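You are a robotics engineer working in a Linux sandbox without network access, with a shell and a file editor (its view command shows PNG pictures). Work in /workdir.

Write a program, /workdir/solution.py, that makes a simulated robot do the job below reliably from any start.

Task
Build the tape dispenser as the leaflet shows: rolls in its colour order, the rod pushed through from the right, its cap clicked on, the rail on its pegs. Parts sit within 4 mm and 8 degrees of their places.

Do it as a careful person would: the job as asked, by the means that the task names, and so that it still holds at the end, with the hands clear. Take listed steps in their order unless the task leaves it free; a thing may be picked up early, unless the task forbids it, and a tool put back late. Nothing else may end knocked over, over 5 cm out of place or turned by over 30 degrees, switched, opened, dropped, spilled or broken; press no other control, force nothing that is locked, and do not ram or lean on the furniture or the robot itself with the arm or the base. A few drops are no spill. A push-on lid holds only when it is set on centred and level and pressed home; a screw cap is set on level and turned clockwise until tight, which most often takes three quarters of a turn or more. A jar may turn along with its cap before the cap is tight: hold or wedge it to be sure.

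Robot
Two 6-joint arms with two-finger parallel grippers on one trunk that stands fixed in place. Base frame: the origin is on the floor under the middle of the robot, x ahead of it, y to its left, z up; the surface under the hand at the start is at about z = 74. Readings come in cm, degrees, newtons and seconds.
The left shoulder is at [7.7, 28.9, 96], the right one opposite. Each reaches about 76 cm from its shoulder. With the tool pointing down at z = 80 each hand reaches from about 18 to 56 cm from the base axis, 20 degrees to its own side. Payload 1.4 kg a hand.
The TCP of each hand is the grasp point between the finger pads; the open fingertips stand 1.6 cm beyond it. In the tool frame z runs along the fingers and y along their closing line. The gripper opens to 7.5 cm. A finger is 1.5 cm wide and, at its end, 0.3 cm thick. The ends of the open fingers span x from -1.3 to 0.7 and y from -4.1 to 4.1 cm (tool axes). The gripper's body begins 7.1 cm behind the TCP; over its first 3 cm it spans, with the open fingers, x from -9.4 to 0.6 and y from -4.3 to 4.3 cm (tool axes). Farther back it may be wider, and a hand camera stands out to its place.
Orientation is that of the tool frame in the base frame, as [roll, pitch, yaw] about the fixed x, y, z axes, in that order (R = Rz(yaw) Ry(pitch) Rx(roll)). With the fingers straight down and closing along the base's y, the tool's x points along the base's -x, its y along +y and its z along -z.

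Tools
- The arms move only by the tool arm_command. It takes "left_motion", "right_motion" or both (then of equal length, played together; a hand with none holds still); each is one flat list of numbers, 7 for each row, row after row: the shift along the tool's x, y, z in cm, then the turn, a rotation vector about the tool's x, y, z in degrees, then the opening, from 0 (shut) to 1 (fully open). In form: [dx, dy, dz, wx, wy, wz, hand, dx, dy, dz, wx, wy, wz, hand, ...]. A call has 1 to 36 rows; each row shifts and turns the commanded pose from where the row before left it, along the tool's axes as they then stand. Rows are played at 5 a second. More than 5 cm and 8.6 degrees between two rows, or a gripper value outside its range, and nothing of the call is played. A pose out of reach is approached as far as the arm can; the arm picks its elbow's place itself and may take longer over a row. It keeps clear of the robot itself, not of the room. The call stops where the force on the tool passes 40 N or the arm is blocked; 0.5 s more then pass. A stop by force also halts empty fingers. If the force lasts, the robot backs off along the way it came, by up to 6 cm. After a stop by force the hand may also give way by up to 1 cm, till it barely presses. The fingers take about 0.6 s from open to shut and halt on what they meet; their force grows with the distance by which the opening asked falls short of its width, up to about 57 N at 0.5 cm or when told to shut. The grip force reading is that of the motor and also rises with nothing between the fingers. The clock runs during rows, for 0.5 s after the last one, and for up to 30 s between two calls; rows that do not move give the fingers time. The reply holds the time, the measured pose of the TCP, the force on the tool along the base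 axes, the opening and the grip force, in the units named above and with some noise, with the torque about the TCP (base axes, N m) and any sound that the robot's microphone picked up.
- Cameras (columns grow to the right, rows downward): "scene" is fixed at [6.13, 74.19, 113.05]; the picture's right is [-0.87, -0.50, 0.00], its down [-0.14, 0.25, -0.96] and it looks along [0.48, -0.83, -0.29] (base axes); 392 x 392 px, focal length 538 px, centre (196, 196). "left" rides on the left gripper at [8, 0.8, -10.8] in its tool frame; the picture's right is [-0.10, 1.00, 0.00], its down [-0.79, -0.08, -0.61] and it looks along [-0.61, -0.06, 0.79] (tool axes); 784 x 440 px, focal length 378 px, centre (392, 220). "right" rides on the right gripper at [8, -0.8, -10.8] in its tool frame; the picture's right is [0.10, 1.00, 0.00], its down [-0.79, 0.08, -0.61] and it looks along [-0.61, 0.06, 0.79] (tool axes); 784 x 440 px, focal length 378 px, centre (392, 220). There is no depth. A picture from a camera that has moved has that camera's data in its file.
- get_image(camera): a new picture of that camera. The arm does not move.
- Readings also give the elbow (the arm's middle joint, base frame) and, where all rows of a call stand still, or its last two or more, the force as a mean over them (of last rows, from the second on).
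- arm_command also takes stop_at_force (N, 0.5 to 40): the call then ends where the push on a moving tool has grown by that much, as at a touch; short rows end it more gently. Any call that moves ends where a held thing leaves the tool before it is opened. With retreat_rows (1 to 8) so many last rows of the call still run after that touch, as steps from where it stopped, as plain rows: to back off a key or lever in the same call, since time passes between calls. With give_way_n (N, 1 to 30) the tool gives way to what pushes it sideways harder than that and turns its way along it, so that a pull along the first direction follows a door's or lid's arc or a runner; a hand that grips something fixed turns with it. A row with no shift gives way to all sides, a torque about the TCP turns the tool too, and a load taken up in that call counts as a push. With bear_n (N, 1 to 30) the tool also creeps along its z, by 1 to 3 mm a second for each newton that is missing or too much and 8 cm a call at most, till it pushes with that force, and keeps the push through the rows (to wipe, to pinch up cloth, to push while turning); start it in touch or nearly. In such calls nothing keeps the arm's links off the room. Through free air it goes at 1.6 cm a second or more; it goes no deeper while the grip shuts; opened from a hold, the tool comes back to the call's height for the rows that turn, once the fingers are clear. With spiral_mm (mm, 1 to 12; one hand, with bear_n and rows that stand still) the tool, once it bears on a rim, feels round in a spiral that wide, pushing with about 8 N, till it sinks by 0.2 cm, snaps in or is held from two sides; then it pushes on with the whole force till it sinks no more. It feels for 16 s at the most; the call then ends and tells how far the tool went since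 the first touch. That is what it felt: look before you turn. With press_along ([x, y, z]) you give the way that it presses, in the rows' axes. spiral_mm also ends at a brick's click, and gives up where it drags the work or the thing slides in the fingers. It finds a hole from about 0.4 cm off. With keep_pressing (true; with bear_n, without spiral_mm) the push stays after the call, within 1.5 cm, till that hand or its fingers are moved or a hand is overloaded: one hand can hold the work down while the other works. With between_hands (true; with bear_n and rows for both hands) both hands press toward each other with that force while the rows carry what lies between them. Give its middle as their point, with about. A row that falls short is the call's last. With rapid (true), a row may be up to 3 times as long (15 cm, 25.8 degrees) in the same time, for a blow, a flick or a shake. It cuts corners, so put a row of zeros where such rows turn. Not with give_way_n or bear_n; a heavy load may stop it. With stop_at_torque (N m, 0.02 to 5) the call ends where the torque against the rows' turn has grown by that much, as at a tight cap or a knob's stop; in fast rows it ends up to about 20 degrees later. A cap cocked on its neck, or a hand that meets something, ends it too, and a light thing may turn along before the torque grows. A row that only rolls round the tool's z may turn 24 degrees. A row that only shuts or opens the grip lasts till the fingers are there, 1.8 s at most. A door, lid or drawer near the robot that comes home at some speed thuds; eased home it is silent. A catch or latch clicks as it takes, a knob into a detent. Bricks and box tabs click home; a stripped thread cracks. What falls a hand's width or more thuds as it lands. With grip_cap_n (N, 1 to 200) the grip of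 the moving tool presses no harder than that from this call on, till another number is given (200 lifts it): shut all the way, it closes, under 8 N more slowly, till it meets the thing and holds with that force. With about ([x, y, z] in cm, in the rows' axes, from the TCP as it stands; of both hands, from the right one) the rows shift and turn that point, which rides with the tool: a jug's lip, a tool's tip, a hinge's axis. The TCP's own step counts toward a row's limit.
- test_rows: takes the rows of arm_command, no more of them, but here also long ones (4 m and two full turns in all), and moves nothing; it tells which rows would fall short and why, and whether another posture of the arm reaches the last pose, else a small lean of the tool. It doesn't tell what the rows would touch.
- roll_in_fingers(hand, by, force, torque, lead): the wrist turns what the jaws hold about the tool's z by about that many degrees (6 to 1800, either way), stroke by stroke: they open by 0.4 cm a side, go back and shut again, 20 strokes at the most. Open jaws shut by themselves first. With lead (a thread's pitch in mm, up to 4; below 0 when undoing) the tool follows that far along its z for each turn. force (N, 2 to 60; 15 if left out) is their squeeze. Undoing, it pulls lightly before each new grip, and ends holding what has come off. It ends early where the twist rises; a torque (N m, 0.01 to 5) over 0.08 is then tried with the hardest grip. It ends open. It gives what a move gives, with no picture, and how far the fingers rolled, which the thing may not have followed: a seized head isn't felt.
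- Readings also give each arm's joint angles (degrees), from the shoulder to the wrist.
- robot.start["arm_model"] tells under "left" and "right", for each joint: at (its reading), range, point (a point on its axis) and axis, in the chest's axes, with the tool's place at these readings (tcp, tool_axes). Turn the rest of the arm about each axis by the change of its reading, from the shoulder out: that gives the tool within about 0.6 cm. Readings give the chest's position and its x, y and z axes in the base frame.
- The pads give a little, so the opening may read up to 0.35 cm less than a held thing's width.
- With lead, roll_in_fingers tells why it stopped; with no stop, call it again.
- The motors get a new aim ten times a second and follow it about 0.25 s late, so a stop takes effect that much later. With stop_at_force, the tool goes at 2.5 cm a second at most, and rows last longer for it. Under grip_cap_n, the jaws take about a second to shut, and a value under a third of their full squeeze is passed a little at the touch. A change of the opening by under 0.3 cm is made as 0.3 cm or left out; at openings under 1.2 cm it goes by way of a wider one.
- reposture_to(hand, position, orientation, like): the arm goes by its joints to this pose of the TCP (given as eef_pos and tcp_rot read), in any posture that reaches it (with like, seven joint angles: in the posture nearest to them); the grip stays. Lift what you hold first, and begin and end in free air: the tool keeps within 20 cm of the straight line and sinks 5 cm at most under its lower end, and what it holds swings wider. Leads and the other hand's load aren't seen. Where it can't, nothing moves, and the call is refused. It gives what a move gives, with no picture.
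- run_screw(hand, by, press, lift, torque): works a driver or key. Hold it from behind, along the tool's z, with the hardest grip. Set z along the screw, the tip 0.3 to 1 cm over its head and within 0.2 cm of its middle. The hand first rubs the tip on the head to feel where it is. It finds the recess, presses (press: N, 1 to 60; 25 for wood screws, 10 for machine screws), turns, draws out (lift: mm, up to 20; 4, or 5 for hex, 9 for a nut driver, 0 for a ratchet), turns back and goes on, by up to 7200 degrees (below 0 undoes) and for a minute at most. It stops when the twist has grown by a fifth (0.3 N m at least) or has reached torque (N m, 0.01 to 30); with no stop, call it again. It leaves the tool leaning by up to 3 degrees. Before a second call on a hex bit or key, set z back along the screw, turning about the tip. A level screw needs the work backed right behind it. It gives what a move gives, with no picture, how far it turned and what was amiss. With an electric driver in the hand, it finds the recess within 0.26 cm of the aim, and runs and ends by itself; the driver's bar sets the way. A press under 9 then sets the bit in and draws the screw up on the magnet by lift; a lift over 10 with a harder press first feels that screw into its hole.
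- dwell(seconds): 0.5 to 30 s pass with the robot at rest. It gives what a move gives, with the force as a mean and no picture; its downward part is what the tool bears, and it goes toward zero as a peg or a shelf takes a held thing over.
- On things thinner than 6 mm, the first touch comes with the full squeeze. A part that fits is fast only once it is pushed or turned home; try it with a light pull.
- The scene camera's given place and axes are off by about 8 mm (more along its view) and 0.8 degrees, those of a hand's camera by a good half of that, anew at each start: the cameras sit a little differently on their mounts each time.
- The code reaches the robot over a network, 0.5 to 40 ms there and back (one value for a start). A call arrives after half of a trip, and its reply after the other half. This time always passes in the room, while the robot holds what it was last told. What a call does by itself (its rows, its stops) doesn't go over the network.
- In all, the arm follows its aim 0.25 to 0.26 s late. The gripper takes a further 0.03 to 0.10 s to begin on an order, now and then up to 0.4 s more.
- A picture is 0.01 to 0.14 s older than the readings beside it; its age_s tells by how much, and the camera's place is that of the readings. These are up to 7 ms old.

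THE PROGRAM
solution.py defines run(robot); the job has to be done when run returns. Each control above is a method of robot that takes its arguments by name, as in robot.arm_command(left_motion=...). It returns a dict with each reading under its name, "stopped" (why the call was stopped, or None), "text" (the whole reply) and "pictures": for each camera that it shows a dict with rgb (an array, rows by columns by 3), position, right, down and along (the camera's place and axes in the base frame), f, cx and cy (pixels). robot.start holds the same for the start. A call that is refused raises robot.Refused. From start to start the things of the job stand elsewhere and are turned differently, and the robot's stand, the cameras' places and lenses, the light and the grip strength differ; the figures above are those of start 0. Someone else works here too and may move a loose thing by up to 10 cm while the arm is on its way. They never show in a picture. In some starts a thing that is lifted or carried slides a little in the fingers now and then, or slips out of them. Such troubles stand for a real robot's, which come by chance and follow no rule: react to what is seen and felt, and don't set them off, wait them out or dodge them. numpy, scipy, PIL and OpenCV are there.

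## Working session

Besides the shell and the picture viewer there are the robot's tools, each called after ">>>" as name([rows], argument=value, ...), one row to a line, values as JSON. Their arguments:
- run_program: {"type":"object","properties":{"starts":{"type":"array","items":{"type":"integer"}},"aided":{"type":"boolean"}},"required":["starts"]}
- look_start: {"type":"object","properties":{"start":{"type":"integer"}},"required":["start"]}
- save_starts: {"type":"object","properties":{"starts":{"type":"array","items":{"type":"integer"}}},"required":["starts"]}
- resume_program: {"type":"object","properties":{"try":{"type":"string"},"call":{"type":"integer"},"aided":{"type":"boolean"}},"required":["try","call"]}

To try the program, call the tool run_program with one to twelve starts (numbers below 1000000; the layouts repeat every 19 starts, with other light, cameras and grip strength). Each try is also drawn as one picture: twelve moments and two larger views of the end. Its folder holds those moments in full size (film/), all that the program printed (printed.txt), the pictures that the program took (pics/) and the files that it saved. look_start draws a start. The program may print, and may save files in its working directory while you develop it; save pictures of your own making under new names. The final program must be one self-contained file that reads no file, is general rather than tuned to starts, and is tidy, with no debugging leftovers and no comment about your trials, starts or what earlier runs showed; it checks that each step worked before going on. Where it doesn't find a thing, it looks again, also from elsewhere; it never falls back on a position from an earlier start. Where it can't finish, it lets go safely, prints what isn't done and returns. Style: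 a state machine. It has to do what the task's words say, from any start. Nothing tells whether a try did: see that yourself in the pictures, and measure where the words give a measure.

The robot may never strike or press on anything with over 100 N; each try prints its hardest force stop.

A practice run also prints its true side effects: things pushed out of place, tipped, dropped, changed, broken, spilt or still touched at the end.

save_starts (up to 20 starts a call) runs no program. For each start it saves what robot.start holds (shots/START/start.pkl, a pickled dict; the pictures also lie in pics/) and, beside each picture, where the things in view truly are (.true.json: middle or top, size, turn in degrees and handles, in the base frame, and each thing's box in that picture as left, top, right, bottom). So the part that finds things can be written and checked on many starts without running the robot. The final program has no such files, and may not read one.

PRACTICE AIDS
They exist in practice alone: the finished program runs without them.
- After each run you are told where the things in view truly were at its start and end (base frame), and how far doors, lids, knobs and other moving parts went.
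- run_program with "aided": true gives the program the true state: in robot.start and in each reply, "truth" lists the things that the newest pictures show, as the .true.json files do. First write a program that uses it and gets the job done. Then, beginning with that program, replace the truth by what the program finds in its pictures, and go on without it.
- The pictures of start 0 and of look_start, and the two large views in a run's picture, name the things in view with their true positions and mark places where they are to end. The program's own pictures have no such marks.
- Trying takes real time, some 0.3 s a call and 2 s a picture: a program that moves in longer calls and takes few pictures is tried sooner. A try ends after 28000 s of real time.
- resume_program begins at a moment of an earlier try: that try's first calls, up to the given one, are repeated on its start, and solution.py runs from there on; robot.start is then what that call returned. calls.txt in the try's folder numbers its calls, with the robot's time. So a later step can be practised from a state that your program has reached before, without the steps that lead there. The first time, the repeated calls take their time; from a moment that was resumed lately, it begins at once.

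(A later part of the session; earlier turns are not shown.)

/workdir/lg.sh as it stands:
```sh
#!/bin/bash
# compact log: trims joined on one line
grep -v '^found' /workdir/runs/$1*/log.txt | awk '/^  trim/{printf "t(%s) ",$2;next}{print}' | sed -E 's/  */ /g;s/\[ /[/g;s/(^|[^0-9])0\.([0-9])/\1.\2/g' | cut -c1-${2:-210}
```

```bash
cd /workdir && cat src/h_scene.py; cat src/g_find.py
```

```text
# ---------------------------------------------------------------- the scene

LEAFLET_FOOT, LEAFLET_LEAN = 19.0, 0.5
LEAFLET = Solid([(x + LEAFLET_LEAN * z, y, z) for x in (LEAFLET_FOOT, 32) for y in (-32, 30) for z in (-1, 29)])
BESIDE = [Solid(box((-17, 32), (side * 47, side * 75), (-1, 6))) for side in (1, -1)]
TRUNK = [Solid(box((-20, 13), (-45, 45), (60, 89))), Solid(box((-20, 10), (-45, 45), (89, 105)))]


def lowest(bodies):
    return min(apply(T, solid.points)[:, 2].min() for solid, T in bodies)


def highest(bodies):
    return max(apply(T, solid.points)[:, 2].max() for solid, T in bodies)


class Scene:
    """Both arms and what is known of the things round them."""

    def __init__(self, robot):
        self.left, self.right = self.arms = Arm(robot, "left"), Arm(robot, "right")
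        self.racks, self.leaflet = [], shift()
        self.base = Part("base", BASE, BASE_RESTS, guises=[spin(Z, 180)])
        rolled = [spin(Z, yaw) @ spin(Y, angle) for angle in (0, 15, 30) for yaw in (0, 180)][1:]
        self.rolls = [Part(colour + " roll", roll_shape(colour), ROLL_RESTS, rolled, rack=(2.4, 2.8, 1.3), laid=1)
                      for colour in ROLL_COLOURS]
        self.rod = Part("rod", ROD, ROD_RESTS, rack=(1.0, 8.0, 1.4), laid=1)
        self.cap = Part("cap", CAP, CAP_RESTS, guises=[spin(Z, a) for a in (90, 180, 270)], rack=(1.3, 1.3, 0.7))
        self.dividers = [Part("divider", DIVIDER, DIVIDER_RESTS, [spin(Z, 180)], rack=(3.2, 0.9, 0.95), laid=2)
                         for _ in SLOTS]
        self.rail = Part("rail", RAIL, RAIL_RESTS, [spin(Z, 180)])
        for part in (*self.rolls, self.rod, self.cap):
            part.round = True
        self.parts = [self.base, *self.rolls, self.rod, self.cap, *self.dividers, self.rail]

    def other(self, arm):
        return self.right if arm is self.left else self.left

    def bodies(self, without=(), racks=True):
        """The solids of all parts whose place is known, and of the racks."""
        return [body for part in self.parts if part.pose is not None and part not in without
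                for body in part.shape.at(part.pose)] + self.racks * racks

    def room(self, arm, q, width=None, load=None, alone=False, enough=2.0):
        """The clearance of an arm in a posture, with its load or with a given (part, hold)."""
        part, hold = load or (arm.load, arm.hold)
        *hand, forearm = arm.solids(q, width)
        hand += part.shape.at(arm.cal.pose(q, arm.slack) @ hold) if part else []
        fixed = [(LEAFLET, self.leaflet)] + [(solid, shift()) for solid in BESIDE]
        points = np.vstack([apply(T, solid.points) for solid, T in hand])
        least = min(enough, (points[:, 2] - ground(points)).min())
        least = clearance(hand + [forearm], self.bodies([part]) + fixed, least)
        if not alone:
            least = clearance(hand + [forearm], self.other(arm).solids(), least + 2) - 2
        return clearance(hand, [(solid, arm.cal.robot) for solid in TRUNK], least + 1.5) - 1.5

    def height(self, arm, q):
        """How far the fingers or their load are over the mat."""
        tool = arm.cal.pose(q, arm.slack)
        return lowest(finger_solids(tool, arm.width) + (arm.load.shape.at(tool @ arm.hold) if arm.load else []))

    def passable(self, arm, route, width, margin):
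        """Whether the swings from posture to posture keep clear, and high except near their two ends."""
        ends = [(arm.kin.forward(q)[:3, 3], self.room(arm, q, width), self.height(arm, q))
                for q in (route[0], route[-1])]
        for a, b in zip(route, route[1:]):
            far, angle = apart(arm.kin.forward(a), arm.kin.forward(b))
            for s in np.linspace(0, 1, int(far / 1.5 + angle / 6) + 3)[1:]:
                q, need, high = a + s * (b - a), margin, 9.5
                for tip, room, height in ends:
                    away = arm.kin.forward(q)[:3, 3] - tip
                    need = min(need, room - 0.25 + 0.15 * np.linalg.norm(away))
                    high = min(high, height - 2.5 + np.linalg.norm(away[:2]))
                if self.height(arm, q) < high or self.room(arm, q, width, enough=need + 0.1) < need:
                    return False
        return True

    def nearest(self, arm, pose):
        """A posture in free air at this pose, or as near to it as the arm reaches."""
        easy = apply(arm.cal.robot, (31, 26 * arm.side, 93))
        for s in np.linspace(0, 1, 11):
            q = arm.joints(frame(pose[:3, :3], pose[:3, 3] + s * (easy - pose[:3, 3])))
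            if q is not None and self.room(arm, q) > 1.5:
                return q
        return None

    def travel(self, arm, goal, opening=None):
        """Swings an arm to a posture, over whatever is in the way."""
        if goal is None:
            raise Trouble("a pose is out of reach")
        width = max(arm.width, opening or 0)
        here, there = arm.pose, arm.cal.pose(goal, arm.slack)
        routes, detours = [[]], []
        for height in (10.5, 14, 18):
            up, over = (self.nearest(arm, shift(z=max(height - self.height(arm, q), 0)) @ T)
                        for q, T in ((arm.q, here), (goal, there)))
            routes += [[up], [over], [up, over]]
            if up is not None and over is not None:
                halfway = shift(z=7) @ arm.cal.pose((up + over) / 2, arm.slack)
                detours += [[up, self.nearest(arm, pose), over] for pose in (halfway, self.parked(arm))]
        for margin, route in itertools.product((1.5, 0.8), routes + detours):
            if all(q is not None for q in route) and self.passable(arm, [arm.q, *route, goal], width, margin):
                stopped = arm.swing(*route, goal, opening=opening)
                if stopped:
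                    raise Trouble("the %s arm was stopped on its way: %s" % (arm.hand, stopped))
                return
        raise Trouble("the %s arm has no clear way" % arm.hand)

    def parked(self, arm):
        return arm.cal.robot @ shift(27, 36 * arm.side, 96) @ tool_axes(-30 * arm.side)

    def park(self, arm):
        q = self.nearest(arm, self.parked(arm))
        if q is None or np.abs(q - arm.q).max() > 5:
            self.travel(arm, q)

    def watch(self, arm, target, yaw, pitch, distance, origin=None):
        """Brings a camera to where it sees a point of the base, or of another frame, clear of the fingers."""
        origin = self.base.pose if origin is None else origin
        axes = (origin @ tool_axes(yaw, pitch))[:3, :3]
        eye = apply(origin, target) - distance * axes @ arm.mount[:3, :3] @ unit(np.array([0, -0.3, 1]))
        self.travel(arm, self.nearest(arm, frame(axes, eye - axes @ arm.mount[:3, 3])), None if arm.load else 0)

    def spot(self, x, y, yaw=0.0):
        """A pose on the mat, given by its place before the robot."""
        return flat(*apply(self.left.cal.robot, (x, y, 0))[:2], yaw)

    def look(self, arm, free=True):
        view = arm.look(free)
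        view.fingers += self.other(arm).solids()
        KEEP.append(dict(jpg=cv2.imencode('.png', view.raw.astype(np.uint8))[1], f=view.f, pose=view.pose, fixed=view.fixed, tool=view.tool, width=arm.width, hand=arm.hand, parts=[p.pose for p in self.parts]))  #dev
        note('look', len(KEEP) - 1, arm.hand, view.fixed, arm.cal.rest[:3], arm.reply['time'])  #dev
        return view

    def fit(self, part, expected, spread, views, pivot=(0, 0, 0)):
        spread = np.array(spread) * [1, 1, 1, 1, not part.round, 1]
        riders = [rider for rider in self.parts if rider.seat is not None and part is self.base]
        others = self.bodies([part, *riders])
        others += [body for rider in riders for body in rider.shape.at(expected @ rider.seat)]
        return Fit(part.shape, expected, spread, views, others, pivot)

    def book(self, part, pose):
        part.pose = pose
        if part.seat is not None:
            part.seat = inverse(self.base.pose) @ pose

    def set_base(self, pose):
        self.base.pose = pose
        for part in self.parts:
            if part.seat is not None:
                part.pose = None if pose is None else pose @ part.seat

    def best_guise(self, part, guess, spread, views):
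        return max((self.fit(part, guess @ guise, spread, views) for guise in part.guises),
                   key=lambda fit: (fit.support - 0.6) * fit.count if fit.support > 0.6 else fit.support - 0.6)

    def lost(self):
        return [part for part in self.parts if part.pose is None and part.seat is None]

    def search(self, views, least, margin):
        """Finds in these pictures the parts whose place is not known; each find explains what it hides.

        What can roll is also looked for within the margin round the board.
        """
        fresh = []
        for threshold in (0.75, 0.64, 0.6, least, least):
            for shape in dict.fromkeys(part.shape for part in self.lost()):
                fresh += self.search_shape(shape, views, threshold, margin)
                self.set_base(self.base.pose)
        for part in fresh:
            part.pose = self.fit(part, part.pose, np.array(part.spread) / 2, views).pose
            behind = (apply(part.pose, part.shape.points) @ (1, 0, -LEAFLET_LEAN)).max() - LEAFLET_FOOT
            self.leaflet = shift(x=np.clip(behind, self.leaflet[0, 3], 5))   # it stands behind what lies before it
        self.set_base(self.base.pose)

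    def search_shape(self, shape, views, threshold, margin):
        missing = [part for part in self.lost() if part.shape is shape]
        found, finds, part = [], [], missing[0]
        for unusual, (rest, yaws, spread) in enumerate(part.rests):
            count = (2 if unusual else 6) + 2 * len(missing)
            for guess in candidates(views, shape, rest, yaws, count, self.bodies(racks=False), margin * part.round):
                fit = self.best_guise(part, guess, spread, views)
                found += [(fit.support - 0.08 * bool(unusual), fit.pose, spread)] * (fit.count > 50)
        for support, pose, spread in sorted(found, key=lambda item: -item[0]):
            others = self.bodies([self.base] * int(pose[2, 3] > DECK + 1.2), racks=False)
            if missing and support > threshold and clearance(shape.at(pose), others, 0) > -0.25:
                finds.append(missing.pop())
                finds[-1].pose, finds[-1].spread, finds[-1].place = pose, spread, None
                note("found", part.name, pose[:3, 3], round(yaw_of(pose), 1), support, threshold)  #dev
        return finds


# ---------------------------------------------------------------- finding things

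CELL = 0.5
PRINTED_HUES = {"pink": 67, "yellow": 329, "green": 266, "blue": 183, "purple": 106}


def occupancy(views, points, colour):
    """For each point: it has that colour in the pictures that see it, and none shows the mat behind it."""
    total, count, empty = np.zeros((3, len(points)), np.float32)
    for view in views:
        uv, eye = view.project(points), view.pose[:3, 3]
        seen = sample(view.clear(), uv) * ((points - eye) @ view.pose[:3, 2] > 3)
        behind = eye + (points - eye) * eye[2] / np.maximum(eye[2] - points[:, 2:], 0.1)
        like_table = (colour == "wood") & (np.abs(behind[:, :2]) > BOARD).any(1)
        total += seen * view.likeness(colour, uv) * (1 - 0.4 * like_table)
        empty = np.maximum(empty, seen * view.likeness("mat", uv))
        count += seen
    return total / np.maximum(count, 1) * (1 - empty)


def template(shape, rest):
    """Weighted probes (point, colour, weight) inside and round a shape that lies in a resting pose."""
    probes = []
    for solid, colour in zip(shape.solids, shape.colours):
        points = apply(rest, solid.points)
        low, high = points.min(0), points.max(0)
        counts = np.clip((high - low) / 0.7, 1, np.clip((high - low) / 1.5, 2, 7)).astype(int)
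        xs, ys, zs = (np.linspace(a, b, 2 * count + 1)[1::2] for a, b, count in zip(low, high, counts))
        inside = box(xs, ys, zs)
        inside[:, :2] += (inside[:, :2] - (low + high)[:2] / 2) * 0.1
        zs = zs[len(zs) // 2:]
        around = np.vstack([box((low[0] - 1, high[0] + 1), ys, zs), box(xs, (low[1] - 1, high[1] + 1), zs)])
        probes += [(p, colour, 1 / len(inside)) for p in inside] + [(p, colour, -0.8 / len(around)) for p in around]
    return probes


def candidates(views, shape, rest, yaws, count, taken, margin):
    """The likeliest poses of a shape that rests on the board or within a margin round it, best first."""
    xs, ys = (np.arange(-half + CELL, half, CELL) for half in BOARD + margin)
    plane, layers, pad = box(xs, ys, (0,)), {}, 30
    plane[:, 2] = ground(plane)
    probes = template(shape, rest)
    for point, colour, _ in probes:
        key = colour, round(point[2] / CELL)
        if key not in layers:
            layers[key] = np.pad(occupancy(views, plane + key[1] * CELL * Z, colour).reshape(len(xs), len(ys)), pad)
    scores = np.zeros((len(yaws), len(xs), len(ys)), np.float32)
    for score, yaw in zip(scores, yaws):
        cells = np.rint(apply(spin(Z, yaw), [p for p, _, _ in probes]) / CELL).astype(int)
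        for (i, j, k), (_, colour, weight) in zip(cells + [pad, pad, 0], probes):
            score += weight / len(shape.colours) * layers[colour, k][i:i + len(xs), j:j + len(ys)]
    best, found = scores.max(0), []
    for points in (apply(pose, solid.points) for solid, pose in taken):
        if points[:, 2].max() > rest[2, 3] + 0.2:
            footprint = np.rint((points[:, 1::-1] - (ys[0], xs[0])) / CELL).astype(np.int32)
            cv2.fillConvexPoly(best, cv2.convexHull(footprint), 0)
    while len(found) < count and best.max() > 0.15:
        i, j = np.unravel_index(best.argmax(), best.shape)
        found.append(frame(p=plane[i * len(ys) + j]) @ spin(Z, yaws[scores[:, i, j].argmax()]) @ rest)
        best[max(i - 3, 0):i + 4, max(j - 3, 0):j + 4] = 0
    return found


def leaflet_order(view):
    """The colours, left to right, that the leaflet's plan shows between the rod's red ends; None if unclear."""
    red = cv2.morphologyEx((view.map("red") * view.clear() > 0.5).astype(np.uint8), cv2.MORPH_OPEN, square(3))
    _, _, stats, centres = cv2.connectedComponentsWithStats(red)
    shades = Shades(view.raw, view.gain)
    shades, readings = np.dstack([shades.warm, shades.tint]), []
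    for left, right in itertools.permutations(centres[1:][np.argsort(-stats[1:, 4])[:20]] + 0.5, 2):
        along = right - left
        across, middles = along[::-1] * [1, -1], (left + right) / 2 - CRADLES[:, None] / 19.9 * along
        rightward = view.pose[:3, :2] @ along
        if -rightward[1] < max(50, 0.8 * np.linalg.norm(along)):
            continue
        paper = np.median(sample(shades, np.vstack([middles + k * across for k in (-0.4, -0.3, 0.3, 0.4)])), axis=0)
        warm, tint = (np.mean([sample(shades, middles + k * across) for k in (-0.05, 0, 0.05)], axis=0) - paper).T
        if np.hypot(warm, tint).min() > 0.15:
            hues = np.degrees(np.arctan2(tint, warm))
            readings += [(np.abs(wrap(hues - [PRINTED_HUES[colour] for colour in order])).max(), order)
                         for order in itertools.permutations(ROLL_COLOURS)]
    error, order = min(readings, default=(180, None))
    note("leaflet", error, order)  #dev
    return order if error < 25 else None
```

```bash
cd /workdir && cat src/d_fit.py; cat src/e_parts.py; cat kv.py ov.py
```

```text
# ---------------------------------------------------------------- fitting outlines

def along_path(points, spacing):
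    """Evenly spaced points of a polyline, with its direction at each."""
    points = np.asarray(points, float)
    steps = np.diff(points, axis=0)
    lengths = np.maximum(np.linalg.norm(steps, axis=1), 1e-9)
    ends = np.cumsum(lengths)
    count = max(int(ends[-1] / spacing), 1)
    at = (np.arange(count) + 0.5) * ends[-1] / count
    i = np.searchsorted(ends, at)
    directions = steps[i] / lengths[i, None]
    return points[i + 1] - directions * (ends[i] - at)[:, None], directions


def closed(points):
    return np.vstack([points, points[:1]])


class Shape:
    """A rigid part: convex bodies, and borders of its faces that show as edges.

    A border is a polyline and its face's normal; the face lies to the left of it. The colour
    is one for all, or one for each outlined body.
    """

    def __init__(self, colour, bodies, outlined=(), borders=(), spacing=0.3):
        self.colours, self.spacing = (colour,) if isinstance(colour, str) else colour, spacing
        self.solids = [Solid(points) for points in bodies]
        self.outlined = [self.solids[i] for i in outlined]
        self.points = np.vstack([solid.points for solid in self.solids])
        self.borders = np.zeros((0, 4, 3))
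        for path, normal in borders:
            points, directions = along_path(path, spacing)
            normals = np.tile(np.asarray(normal, float), (len(points), 1))
            rows = np.stack([points, directions, np.cross(normals, directions), normals], 1)
            self.borders = np.vstack([self.borders, rows])

    def at(self, pose):
        return [(solid, pose) for solid in self.solids]

    def edges(self, view, pose, others):
        """Visible edge points in the part's frame, their outward picture normals and their body (-1 on borders)."""
        eye = apply(inverse(pose), view.pose[:3, 3])
        sight = eye - self.borders[:, 0]
        facing = (sight * self.borders[:, 3]).sum(1) > 0.15 * np.linalg.norm(sight, axis=1)
        rows = [self.borders[facing, :3]]
        for solid in self.outlined:
            corners = view.project(apply(pose, solid.points)).astype(np.float32)
            hull = cv2.convexHull(corners, returnPoints=False).ravel()
            points, directions = along_path(closed(solid.points[hull]), self.spacing)
            rows.append(np.stack([points, directions, solid.centre - points], 1))
        points, directions, inward = np.vstack(rows).transpose(1, 0, 2)
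        body = np.repeat(np.arange(len(rows)) - 1, [len(row) for row in rows])
        uv, ahead, within = (view.project(apply(pose, points + 0.01 * d)) for d in (0, directions, inward))
        normals = (ahead - uv)[:, ::-1] * [1, -1]
        normals /= np.maximum(np.linalg.norm(normals, axis=1, keepdims=True), 1e-9)
        normals *= -np.sign(((within - uv) * normals).sum(1, keepdims=True))
        keep = view.inside(uv, 6) & (apply(inverse(view.pose) @ pose, points)[:, 2] > 2)
        if "steel" in self.colours:   # its underside mirrors the mat
            keep &= (body != self.colours.index("steel")) | (points * (1, 0, 1) @ pose[2, :3] > -0.2)
        if keep.any():
            world = apply(pose, points[keep])
            keep[keep] = ~view.hidden(world, others) & ~view.hidden(world, self.at(pose), -0.03, fingers=False)
        return points[keep], normals[keep], body[keep]


def edge_candidates(view, colours, uv, normals, body, reach):
    """Offsets along the normals at which the picture has an edge of that material, and their scores."""
    t = np.arange(-reach - 4, reach + 5)
    line = uv[:, None] + t[:, None] * normals[:, None]
    beside = 1.2 * normals[:, None, ::-1] * [1, -1]
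    rgb = sum(sample(view.raw, line + k * beside) for k in (-1, 0, 1)) * view.gain / 3
    material = np.choose(body.clip(0, len(colours) - 1)[:, None], [view.likeness(c, line) for c in colours])
    material = np.maximum(material, 0.25 * view.likeness("glare", line))

    def moved(values, *offsets):
        return sum(values[:, 4 + k:len(t) - 4 + k] for k in offsets) / len(offsets)

    slope = np.zeros(rgb.shape[:2])
    slope[:, 1:-1] = np.linalg.norm(rgb[:, 2:] - rgb[:, :-2], axis=2)
    before, here, after = (moved(slope, k) for k in (-1, 0, 1))
    step = np.linalg.norm(moved(rgb, 2, 3) - moved(rgb, -2, -3), axis=2)
    contrast = np.minimum(2 * here, step) / (moved(rgb, 0).mean(2) + 40)
    score = contrast ** 2 / (contrast ** 2 + 0.2 ** 2) * (0.15 + 0.85 * moved(material, -3, -4))
    score *= 1 - 0.5 * (body >= 0)[:, None] * moved(material, 3, 4)
    score *= (here >= before) & (here > after) & view.inside(line[:, 4:-4], 5)
    bend = np.maximum(2 * here - before - after, 1e-6).clip(np.abs(after - before))
    return t[4:-4] + 0.5 * (after - before) / bend, score


class Fit:
    """The pose at which a shape's edges match the pictures best, near an expected pose.

    The spread holds the expected error along (cm) and about (degrees) the shape's own axes through the pivot.
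    Of the `count` edge points in sight, `support` is the share that the pictures bear out.
    """

    def __init__(self, shape, expected, spread, views, others=(), pivot=(0, 0, 0)):
        self.shape, self.views, self.others, self.pivot = shape, views, others, np.array(pivot, float)
        self.scale = np.r_[spread[:3], np.radians(spread[3:])]
        self.pose, self.state = expected, np.zeros(6)
        self.support, self.count = 0.0, 0
        if self.measure(None):
            self.guess()
            self.refine((3, 2))
        if self.measure(6):
            self.refine((2, 1.3, 1))
        if self.measure(4):
            self.refine((1, 0.8, 0.8))
            self.count, self.support = len(self.J), float((self.matches(1.2)[1] > 0.2).mean())

    @property
    def sure(self):
        return self.count > 25 and self.support > 0.6

    @property
    def evidence(self):
        return self.count * (self.support - 0.5)

    def measure(self, reach):
        found = []
        for view in self.views:
            points, normals, body = self.shape.edges(view, self.pose, self.others)
            if len(points):
                T = inverse(view.pose) @ self.pose
                local = apply(T, points)
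                pull = np.c_[normals, -(normals * local[:, :2]).sum(1) / local[:, 2]]
                pull = pull * view.f / local[:, 2:] @ T[:3, :3]
                J = np.c_[pull, np.cross(points - self.pivot, pull)] * self.scale
                found.append((view, view.project(apply(self.pose, points)), normals, body, J))
        if sum(len(f[1]) for f in found) < 8:
            return False
        self.J, self.step = np.vstack([f[4] for f in found]), np.zeros(6)
        self.reach = reach or int(np.clip(2.5 * np.percentile(np.linalg.norm(self.J, axis=1), 80), 6, 45))
        candidates = [edge_candidates(f[0], self.shape.colours, *f[1:4], self.reach) for f in found]
        self.offsets, self.scores = (np.vstack(c) for c in zip(*candidates))
        return True

    def guess(self):
        """Random search over the whole spread, narrowing round the best matches."""
        random, few = np.random.default_rng(0), slice(None, None, 1 + len(self.J) // 250)
        J, scores, rows = self.J[few], self.scores[few], np.arange(len(self.J[few]))
        best, width = np.zeros((1, 6)), 1.2
        for blur in (self.reach / 7, self.reach / 12, self.reach / 20, 0):
            blur = max(blur, 1.2)
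            shifts = np.arange(-int(2.5 * blur), int(2.5 * blur) + 1)
            padded = np.pad(scores, ((0, 0), (len(shifts), len(shifts))))
            profile = np.max([np.roll(padded, k, 1) * np.exp(-0.5 * (k / blur) ** 2) for k in shifts], axis=0)
            parents = best[random.integers(len(best), size=1500)]
            tried = np.vstack([best, parents + width * random.normal(size=parents.shape)])
            tried *= self.scale > 0
            columns = np.rint(tried @ J.T + self.reach + len(shifts)).astype(int).clip(0, profile.shape[1] - 1)
            merit = profile[rows, columns].mean(1) - 0.006 * (tried ** 2).sum(1)
            best, width = tried[np.argsort(-merit)[:12]], width / 2.5
        self.step = best[0]

    def matches(self, width):
        misses = self.offsets - (self.J @ self.step)[:, None]
        value = self.scores * np.exp(-0.5 * (misses / width) ** 2)
        rows, best = np.arange(len(value)), value.argmax(1)
        return self.offsets[rows, best], value[rows, best]

    def refine(self, widths):
        for width in widths:
            targets, weights = self.matches(width)
            weighted = self.J.T * weights * 0.5
            self.step = np.linalg.solve(weighted @ self.J + np.eye(6), weighted @ targets - self.state)
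        move = self.step * self.scale
        self.pose = self.pose @ frame(turn(move[3:]), move[:3] + self.pivot) @ shift(*-self.pivot)
        self.state = self.state + self.step


# ---------------------------------------------------------------- the hand and the parts

OPEN = 7.5
FINGER_BACK = [(0.57, 0.3, 1.45), (0.57, 0.36, 0.92), (0.57, 0.6, -0.18), (0.57, 0.73, -0.88), (0.57, 0.95, -1.58),
               (0.57, 1.4, -2.58), (0.57, 1.8, -3.58), (0.57, 2.2, -4.58), (0.57, 2.42, -5.08)]
FINGER_BLADE = [(-0.68, 0.03, 1.5), (-1.08, 0.05, 1.12), (-1.53, 0.06, 0.59), (-2.18, 0.08, -0.03),
                (-2.73, 0.11, -0.73), (-3.38, 0.15, -1.38), (-4.08, 0.2, -2.23)]
FINGER = [[(x, y, z) for z, far, thick in levels for x, y in ((0.6, 0), (0.6, thick), (far, 0), (far, 0.3))]
          for levels in ([(1.6, -0.55, 0.3), (-1.2, -3.3, 0.8)],
                         [(-1.2, -3.3, 0.8), (-5.2, -7.0, 2.5), (-7.1, -9.4, 2.6)])]
FINGER_SOLIDS = {side: [Solid(np.array(points) * [1, side, 1]) for points in FINGER] for side in (1, -1)}
PALM = Solid(box((-9.4, 0.65), (-5.6, 5.6), (-10.5, -6.5)))
WRIST = Solid(apply(shift(x=-4.4) @ spin(X, 90), drum(3.8, -22, -10, 8)))
FOREARM = Solid(box((-26, 4), (-4, 4), (-5, 5)))
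CAMERA = Solid(np.vstack([box((7.0, 10.2), (-2, 2), (-13.4, -10)), box((-2,), (-1, 1), (-13.4, -11.5))]))


def finger_solids(tool, width):
    return [(solid, tool @ shift(y=side * width / 2)) for side in (1, -1) for solid in FINGER_SOLIDS[side]]


def hand_solids(tool, width):
    return finger_solids(tool, width) + [(PALM, tool), (WRIST, tool), (CAMERA, tool)]


def finger_outline(width):
    borders = []
    for side in (1, -1):
        back, blade = (np.array(path) * [1, side, 1] + side * width / 2 * Y for path in (FINGER_BACK, FINGER_BLADE))
        borders += [(back[::-side], X), (blade[::side], -side * Y)]
    return Shape("dark", [PALM.points - 9 * Z], borders=borders, spacing=0.15)


def bores(radius, half, sides=(1, -1)):
    return [(closed(ring(radius, side * half)[::side]), side * Y) for side in sides]


# Every part's frame has y along the rod and z up, as the part sits in the finished dispenser.
DECK, PITCH, AXIS_X, AXIS_Z, PEG_X, PEG_Y = 2.6, 3.42, 1.2, 5.12, -3.6, 7.5
TOP, ROLL_Z = AXIS_Z + 3.7, 5.02
SLOTS = PITCH * (2.5 - np.arange(6))
CRADLES = PITCH * (2 - np.arange(5))
ROD_SEAT, CAP_SEAT, RAIL_SEAT = shift(AXIS_X, -0.3, AXIS_Z), shift(AXIS_X, 9.95, AXIS_Z), shift(PEG_X, 0, DECK + 1.3)

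# How far a part can be from where it is expected, along (cm) and about (degrees) its own axes.
LEAN, HINGE = (0.12, 0.04, 0.1, 4, 0.5, 0.5), (0, 0, -3.1)   # a divider in its slot, and the point it leans about
STILL = (0.15, 0.15, 0, 0, 0, 0.7)                           # the base between two looks
ALONG = (0.1, 0.8, 0.02, 0, 0, 0.3)                          # a long part whose sides have been found
THREADED = (0.1, 0.4, 0.15, 0.4, 0, 0.4)                     # the rod in the holes
CAPPED = (0.1, 0.5, 0.15, 4, 0, 2)                           # the cap on the rod
CARRIED = (0.3, 0.3, 0.3, 1.5, 0, 1.5)                       # the rod in the other hand
CRADLED = (0.15, 0.25, 0.15, 2, 0, 2)                        # a roll between its dividers
SEATED = (0.1, 0.2, 0.1, 1.5, 1, 0.5)                        # any other part that is in its place


def base_shape():
    wings = [[(AXIS_X + side * x, y + d, DECK + z) for x, z in ((0.9, 0), (2.25, 1.25), (2.47, 1.0), (1.5, 0))
              for d in (-1.25, 1.25)] for y in CRADLES for side in (1, -1)]
    pegs = [box((PEG_X - 0.3, PEG_X + 0.3), (y - 0.3, y + 0.3), (DECK, 4.1)) for y in (PEG_Y, -PEG_Y)]
    rim, foot, edgewise = DECK + 0.07, 0.18, 0.17 * Z   # the foot of a wall shows even where the wall hardly does
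    tops = ([(-1.75, -8.7), (-1.75, 8.7)], [(-1.75, 10), (-4.8, 10), (-4.8, -10), (-1.75, -10)],
            [(4.15, -10), (4.8, -10), (4.8, 10), (4.15, 10)])
    borders = [([(x, y, rim) for x, y in path], Z) for path in tops]
    borders += [([(-4.8, 10, foot), (-4.8, -10, foot)], edgewise - X)]
    for side in (1, -1):
        end = [(4.8, 10, rim), (4.8, 10, foot), (-4.8, 10, foot), (-4.8, 10, rim)]
        borders += [(np.array(end) * [side, side, 1], edgewise + side * Y),
                    ([(AXIS_X + x * side, 10 * side, DECK - 0.02) for x in (2.9, -2.9)], Z)]
        borders += [([(AXIS_X + x * side, y + 0.35 * side, DECK) for x in (-0.8, 0.8)], Z) for y in SLOTS]
    return Shape("white", [box((-4.8, 4.8), (-10, 10), (0, DECK))] + wings + pegs, borders=borders)


def divider_shape():
    corner = 1.4 * np.array([(np.cos(a), np.sin(a)) for a in np.radians(np.arange(0, 91, 18))]) + (1.4, 2.3)
    body = [(side * x, y, z) for x, z in [*corner, (2.8, -3.7)] for side in (1, -1) for y in (-0.25, 0.25)]
    return Shape("wood", [body], outlined=[0], borders=bores(0.6, 0.25), spacing=0.15)


def roll_shape(colour):
    return Shape(colour, [drum(2.2, -1.25, 1.25, 32)], outlined=[0], borders=bores(1.67, 1.25), spacing=0.2)


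BASE, DIVIDER = base_shape(), divider_shape()
CAP = Shape("red", [np.vstack([drum(1.2, -1.1, 0.95), ring(1.05, 1.1)])],
            outlined=[0], borders=bores(0.5, 1.1, [-1, -1]), spacing=0.1)
RAIL = Shape("wood", [box((-0.7, 0.7), (-8.92, 8.92), (-1.3, 1.3)), box((-0.15, 0.15), (-8.8, 8.8), (1.3, 1.7))],
             outlined=[0])
ROD = Shape(("red", "steel"), [np.vstack([ring(1.05, -10.7), drum(1.2, -10.55, -8.52)]),
                               np.vstack([drum(0.5, -8.52, 10.1), ring(0.25, 10.7)])],
            outlined=[0, 1], spacing=0.2)
ROLL_COLOURS = ("pink", "yellow", "green", "blue", "purple")

# The ways in which each part can rest: its pose over the mat, the turns to try, and the error of such a guess.
HALF_TURN, FULL_TURN = np.arange(0, 180, 5), np.arange(0, 360, 5)
BASE_RESTS = [(shift(), HALF_TURN, (0.7, 0.7, 0, 0, 0, 4))]
DIVIDER_RESTS = [(shift(z=3.7), (0,), (0.8, 0.4, 0.03, 0.5, 0, 2)),
                 (shift(z=3.7), HALF_TURN[::3], (0.5, 0.4, 0.05, 5, 0, 6)),
                 (shift(z=0.25) @ spin(X, 90), FULL_TURN[::3], (0.4, 0.01, 0.4, 0.2, 8, 0.2)),
                 (shift(z=1.0) @ spin(X, 90), FULL_TURN[::3], (0.4, 0.4, 0.4, 6, 8, 6)),
                 (shift(z=4.0) @ spin(X, 90), FULL_TURN[::3], (0.4, 0.4, 0.4, 8, 8, 8)),
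                 (shift(z=5.7), HALF_TURN[::3], (0.5, 0.5, 0.5, 12, 3, 6))]
ROLL_RESTS = [(shift(z=2.4), (0,), (0.8, 0.4, 0.08, 0, 0, 3)),
              (shift(z=2.25), HALF_TURN[::3], (0.5, 0.4, 0.1, 0, 0, 9)),
              (shift(z=1.25) @ spin(X, 90), (0,), (0.4, 0.05, 0.4, 1, 0, 1)),
              (shift(z=2.2) @ spin(X, 90), (0,), (0.4, 0.5, 0.4, 15, 0, 15)),
              (shift(z=10.1) @ spin(X, 90), (0,), (0.4, 0.3, 0.4, 8, 0, 8))]
CAP_RESTS = [(shift(z=1.3), FULL_TURN[:18:3], (0.55, 0.4, 0.1, 0, 0, 12)),
             (shift(z=1.1) @ spin(X, 90), (0,), (0.4, 0.03, 0.4, 0, 0, 0))]
ROD_RESTS = [(shift(z=1.4), FULL_TURN, (0.5, 0.7, 0.02, 0.1, 0, 3)),
             (shift(z=0.87) @ spin(X, -2.1), FULL_TURN, (0.5, 0.7, 0.1, 1, 0, 3))]
RAIL_RESTS = [(shift(z=1.3), HALF_TURN, (0.5, 0.7, 0, 0, 0, 3)),
              (shift(z=0.7) @ spin(Y, 90), FULL_TURN, (0, 0.7, 0.5, 3, 0, 0))]


class Part:
    """A part and what is known of it: its pose on the board and, once built in, its seat on the base.

    Twins are the turns that leave it the same; guises those that leave its outline the same.
    `laid` tells in which of its rests it is put on the bare mat.
    """

    def __init__(self, name, shape, rests, twins=(), guises=(), rack=None, laid=0):
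        self.name, self.shape, self.rests, self.laid = name, shape, rests, rests[laid]
        self.rack = rack and box((-rack[0], rack[0]), (-rack[1], rack[1]), (0, rack[2]))
        self.twins, self.guises = [shift(), *twins], [shift(), *guises]
        self.pose, self.spread, self.seat, self.place, self.round = None, None, None, None, False

    def alike(self):
        """The poses that it may as well be said to have."""
        if self.round and abs(self.pose[2, 1]) > 0.7:
            return [self.pose @ spin(Y, angle) for angle in range(0, 360, 30)]
        return [(levelled(self.pose) if self.round else self.pose) @ twin for twin in self.twins]


from dbg import *
import sys,glob
class R: start=pickle.load(open('/workdir/shots/0/start.pkl','rb'))
def keep(run):
    d=glob.glob('/workdir/runs/%s*'%run)[0];return pickle.load(open(d+'/keep.pkl','rb'))
def kview(k):
    v=View(dict(rgb=cv2.imdecode(k['jpg'],1),f=k['f'],cx=392,cy=220,right=[1,0,0],down=[0,1,0],along=[0,0,1],position=[0,0,0]))
    v.stand(k['tool'],inverse(k['tool'])@k['pose'],k['width']);v.fixed=k['fixed'];return v
def scene(k):
    S=Scene(R)
    for p,T in zip(S.parts,k['parts']): p.pose=T
    return S
def draw(k,zoom=1,crop=None,S=None):
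    v=kview(k);S=S or scene(k)
    im=cv2.resize(v.raw.astype(np.uint8),None,fx=zoom,fy=zoom,interpolation=cv2.INTER_CUBIC)
    for p in S.parts:
        if p.pose is None: continue
        pts,n,o=p.shape.edges(v,p.pose,S.bodies([p]))
        for q in v.project(apply(p.pose,pts))[::2 if zoom<2 else 1]: cv2.circle(im,(int(round((q[0]*zoom-.5)*16)),int(round((q[1]*zoom-.5)*16))),12,(0,255,0),-1,cv2.LINE_AA,4)
    if crop: im=im[int(crop[1]*zoom):int(crop[3]*zoom),int(crop[0]*zoom):int(crop[2]*zoom)]
    return Image.fromarray(im)
if __name__=='__main__':
    K=keep(sys.argv[1]);raw='raw' in sys.argv;idx=[int(a) for a in sys.argv[4:] if a!='raw']
    mont([Image.fromarray(kview(K[i]).raw.astype(np.uint8)) if raw else draw(K[i]) for i in idx],'/workdir/v/a.png',int(sys.argv[2]),float(sys.argv[3]),idx)
"""ov.py RUN cols zoom part idx... : supported (green) and unsupported (magenta) edges of parts"""
from kv import *
def ov(k,names,zoom,pad=20):
    v=kview(k);S=scene(k);ims=[]
    im=cv2.resize(v.raw.astype(np.uint8),None,fx=zoom,fy=zoom,interpolation=cv2.INTER_CUBIC);allp=[]
    for part in S.parts:
        if part.pose is None or not any(n in part.name for n in names): continue
        p,n,o=part.shape.edges(v,part.pose,S.bodies([part]))
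        if not len(p): continue
        uv=v.project(apply(part.pose,p));allp.append(uv)
        off,sc=edge_candidates(v,part.shape.colours,uv,n,o,4);val=(sc*np.exp(-.5*(off/1.2)**2)).max(1)
        for q,w in zip(uv,val): cv2.circle(im,(int(round((q[0]*zoom-.5)*16)),int(round((q[1]*zoom-.5)*16))),18,(0,200,0) if w>0.2 else (255,0,255),-1,cv2.LINE_AA,4)
    if allp:
        a=np.vstack(allp);lo=np.maximum(a.min(0)-pad,0)*zoom;hi=(a.max(0)+pad)*zoom;im=im[int(lo[1]):int(hi[1]),int(lo[0]):int(hi[0])]
    return Image.fromarray(im)
if __name__=='__main__':
    K=keep(sys.argv[1]);idx=[int(a) for a in sys.argv[5:]]
    mont([ov(K[i],sys.argv[4].split(','),float(sys.argv[3])) for i in idx],'/workdir/v/a.png',int(sys.argv[2]),1,idx)
```

```bash
cd /workdir && grep -a found runs/082_start115*/log.txt | tail -3; python3 kv.py 082_start115 2 1 79 73 75 72; tail -5 runs/082_start115*/printed.txt | cut -c1-200
```

```text
found divider [ 7.96 22.47  3.71] -0.00 0.67 0.64
found divider [ 7.97 26.46  3.7 ] 0.20 0.65 0.64
found pink roll [23.35 22.15  0.51] -80.50 0.68 0.64
set_roll: the pink roll is not where it was
set_roll: the pink roll is not where it was
set_roll: the pink roll is not where it was
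set_roll: the pink roll is not where it was
Not done: the pink roll is not built in; the rod is not built in; the cap is not built in; the rail is not built in; the rod is not home; the cap is not clicked on.
```

View /workdir/v/a.png

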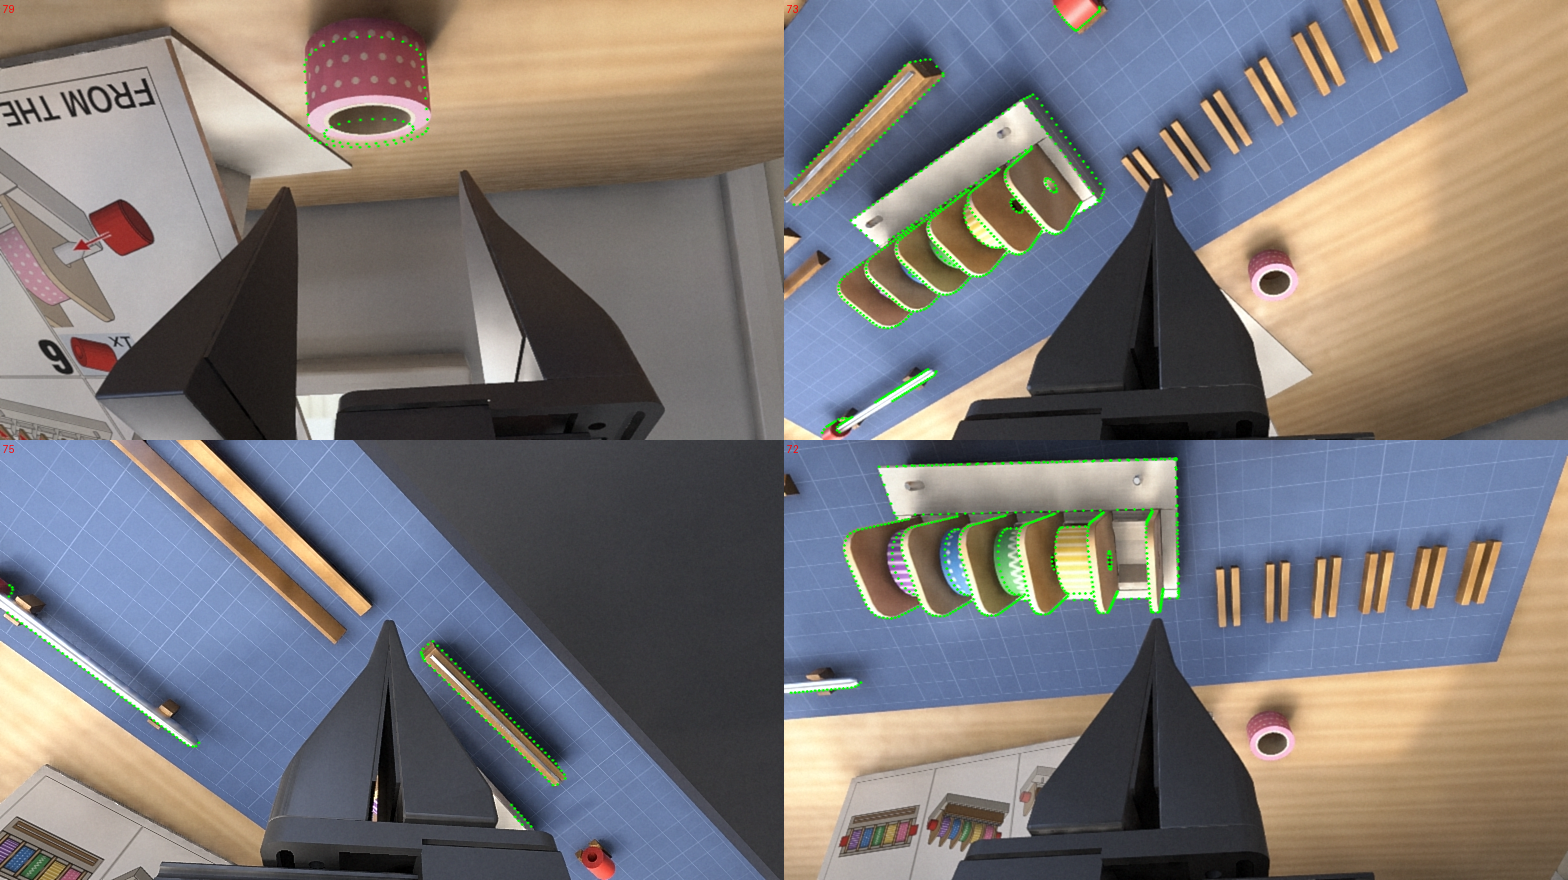

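```bash
cd /workdir && ./lg.sh 082_start116 170 | grep -a -B8 -A6 TROUBLE | head -60; grep -a "relocate" runs/08[2]_*/log.txt runs/07[78]_*/log.txt | python3 -c "
import sys,re
import numpy as np
rows=[]
for l in sys.stdin:
    m=re.match(r'runs/(\w+)/log.txt:relocate ([a-z ]+) \[(.*)\] (\S+) (\d+)',l)
    if m:
        d=np.array(m[3].split(),float);rows.append((np.linalg.norm(d[:3]),m[1],m[2],d,m[4],m[5]))
rows.sort(key=lambda r:-r[0])
for r in rows[:40]: print(round(r[0],2),*r[1:])
"
```

```text
chose cap left .29 .20
look 102 right True [-.08 -.14 .03] 881.80
track [.03 -.03 -.07] .96 150 -1.4/1.00 -7.0/.94 -1.5/1.00 -6.4/1.00 .1/.63 .9/.32
relocate rod [.06 -.11 .01 -.07 .01 .06] 1.00 57
at grasp [-.23 -.07 .09 .03 .19 .27]
gripped 2.24 56.00 [-.16 -.09 .05 -0. .03 .17]
look 103 left True [-.01 -.32 -.01] 898.20
relocate cap [.01 .23 -.08 0. 0. .61] .49 116
TROUBLE set_cap the cap is not where it was
== recover call 490 t 898.20
== survey call 495 t 905.90
look 104 left True [-.07 -.12 .05] 917.00
look 105 left True [-.05 -.13 .05] 921.60
look 106 left True [-.01 -.08 .02] 926.40
look 107 left True [.02 -.06 -.05] 931.00
1.98 078_start110 base [ 1.58 -1.2   0.    0.    0.   -0.84] 0.56 211
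1.69 077_start263 base [ 1.69  0.08  0.    0.    0.   -1.44] 0.32 196
1.58 078_start110 base [ 0.99 -1.23  0.    0.    0.   -0.39] 0.61 221
1.12 082_start112 base [ 1.11 -0.12  0.    0.    0.    2.31] 0.24 221
1.07 082_start114 rod [-0.2  -0.02 -1.05 -2.87  0.26  0.36] 0.90 216
1.03 082_start112 base [-0.85  0.59  0.    0.    0.    2.32] 0.21 2292
0.95 082_start122 base [0.93 0.18 0.   0.   0.   0.25] 1.00 209
0.92 082_start113 rail [-0.7   0.59  0.    0.    0.    0.06] 1.00 108
0.9 078_start103 base [ 0.9  -0.08  0.    0.    0.    0.37] 1.00 205
0.9 082_start115 pink roll [-0.78  0.44 -0.09  0.77  0.03 -0.05] 0.55 146
0.89 082_start115 pink roll [-0.78  0.42 -0.08  0.88 -0.03 -0.05] 0.62 146
0.87 082_start115 pink roll [-0.74  0.44 -0.09  0.74 -0.14 -0.04] 0.62 146
0.83 078_start108 cap [-0.79  0.21  0.15  0.    0.   -0.6 ] 1.00 180
0.81 082_start115 pink roll [-0.78  0.21 -0.1   0.65 -0.18 -0.03] 0.64 146
0.8 082_start115 pink roll [-0.73  0.32 -0.08  0.7  -0.36 -0.04] 0.66 146
0.78 082_start115 pink roll [-0.7   0.34 -0.09  0.72 -0.51 -0.03] 0.55 146
0.78 082_start113 rod [-0.07 -0.09 -0.77 -1.42  0.14 -0.1 ] 0.91 212
0.76 078_start107 rod [-0.15 -0.46 -0.59  0.2  -0.02  0.19] 0.91 228
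0.74 082_start121 rail [-0.58  0.46  0.    0.    0.   -0.21] 1.00 100
0.73 077_start285 rail [-0.63  0.37  0.    0.    0.    0.05] 1.00 102
0.73 082_start118 rod [-0.18 -0.34 -0.62 -3.58  0.28  0.67] 0.87 219
0.68 077_start274 base [ 0.68 -0.01  0.    0.    0.    0.51] 1.00 195
0.67 077_start309 rod [-0.22  0.02 -0.63 -1.1   0.1   0.48] 0.87 225
0.64 082_start114 rail [-0.58  0.28  0.    0.    0.   -0.39] 1.00 98
0.64 078_start102 rod [-0.15  0.16 -0.6  -0.95  0.09  0.22] 0.91 220
0.62 078_start101 rod [-0.08 -0.28 -0.55 -3.46  0.21  0.12] 0.95 218
0.62 082_start121 rod [-0.13 -0.23 -0.56 -3.3   0.33  0.33] 0.91 222
0.61 082_start116 cap [-0.58  0.12  0.16  0.    0.   -0.91] 1.00 180
0.6 078_start102 rail [-0.5   0.34  0.    0.    0.    0.35] 1.00 110
0.59 077_start238 rod [-0.09 -0.28 -0.51 -2.7   0.27 -0.01] 0.95 216
0.59 082_start122 base [ 0.14  0.57  0.    0.    0.   -0.33] 0.98 171
0.58 078_start111 cap [-0.57 -0.03  0.1   0.    0.    0.99] 1.00 117
0.57 078_start111 rod [-0.16 -0.2  -0.51 -3.2   0.31  0.42] 0.86 222
0.56 082_start112 rod [-0.08 -0.14 -0.54 -3.35  0.33  0.33] 0.88 215
0.55 082_start119 rod [-0.16  0.01 -0.53  0.56 -0.06  0.15] 0.84 226
0.55 078_start100 rod [-0.18 -0.04 -0.52 -0.65  0.07  0.31] 0.87 209
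0.54 082_start117 rod [-0.11 -0.2  -0.49 -3.33  0.31  0.35] 0.95 213
0.53 082_start112 base [-0.53 -0.06  0.    0.    0.   -0.41] 1.00 217
0.53 082_start122 rod [-0.11 -0.17 -0.49 -2.76  0.27  0.25] 0.94 220
0.53 078_start108 rod [-0.12 -0.21 -0.47 -2.7   0.27  0.23] 0.97 214
```

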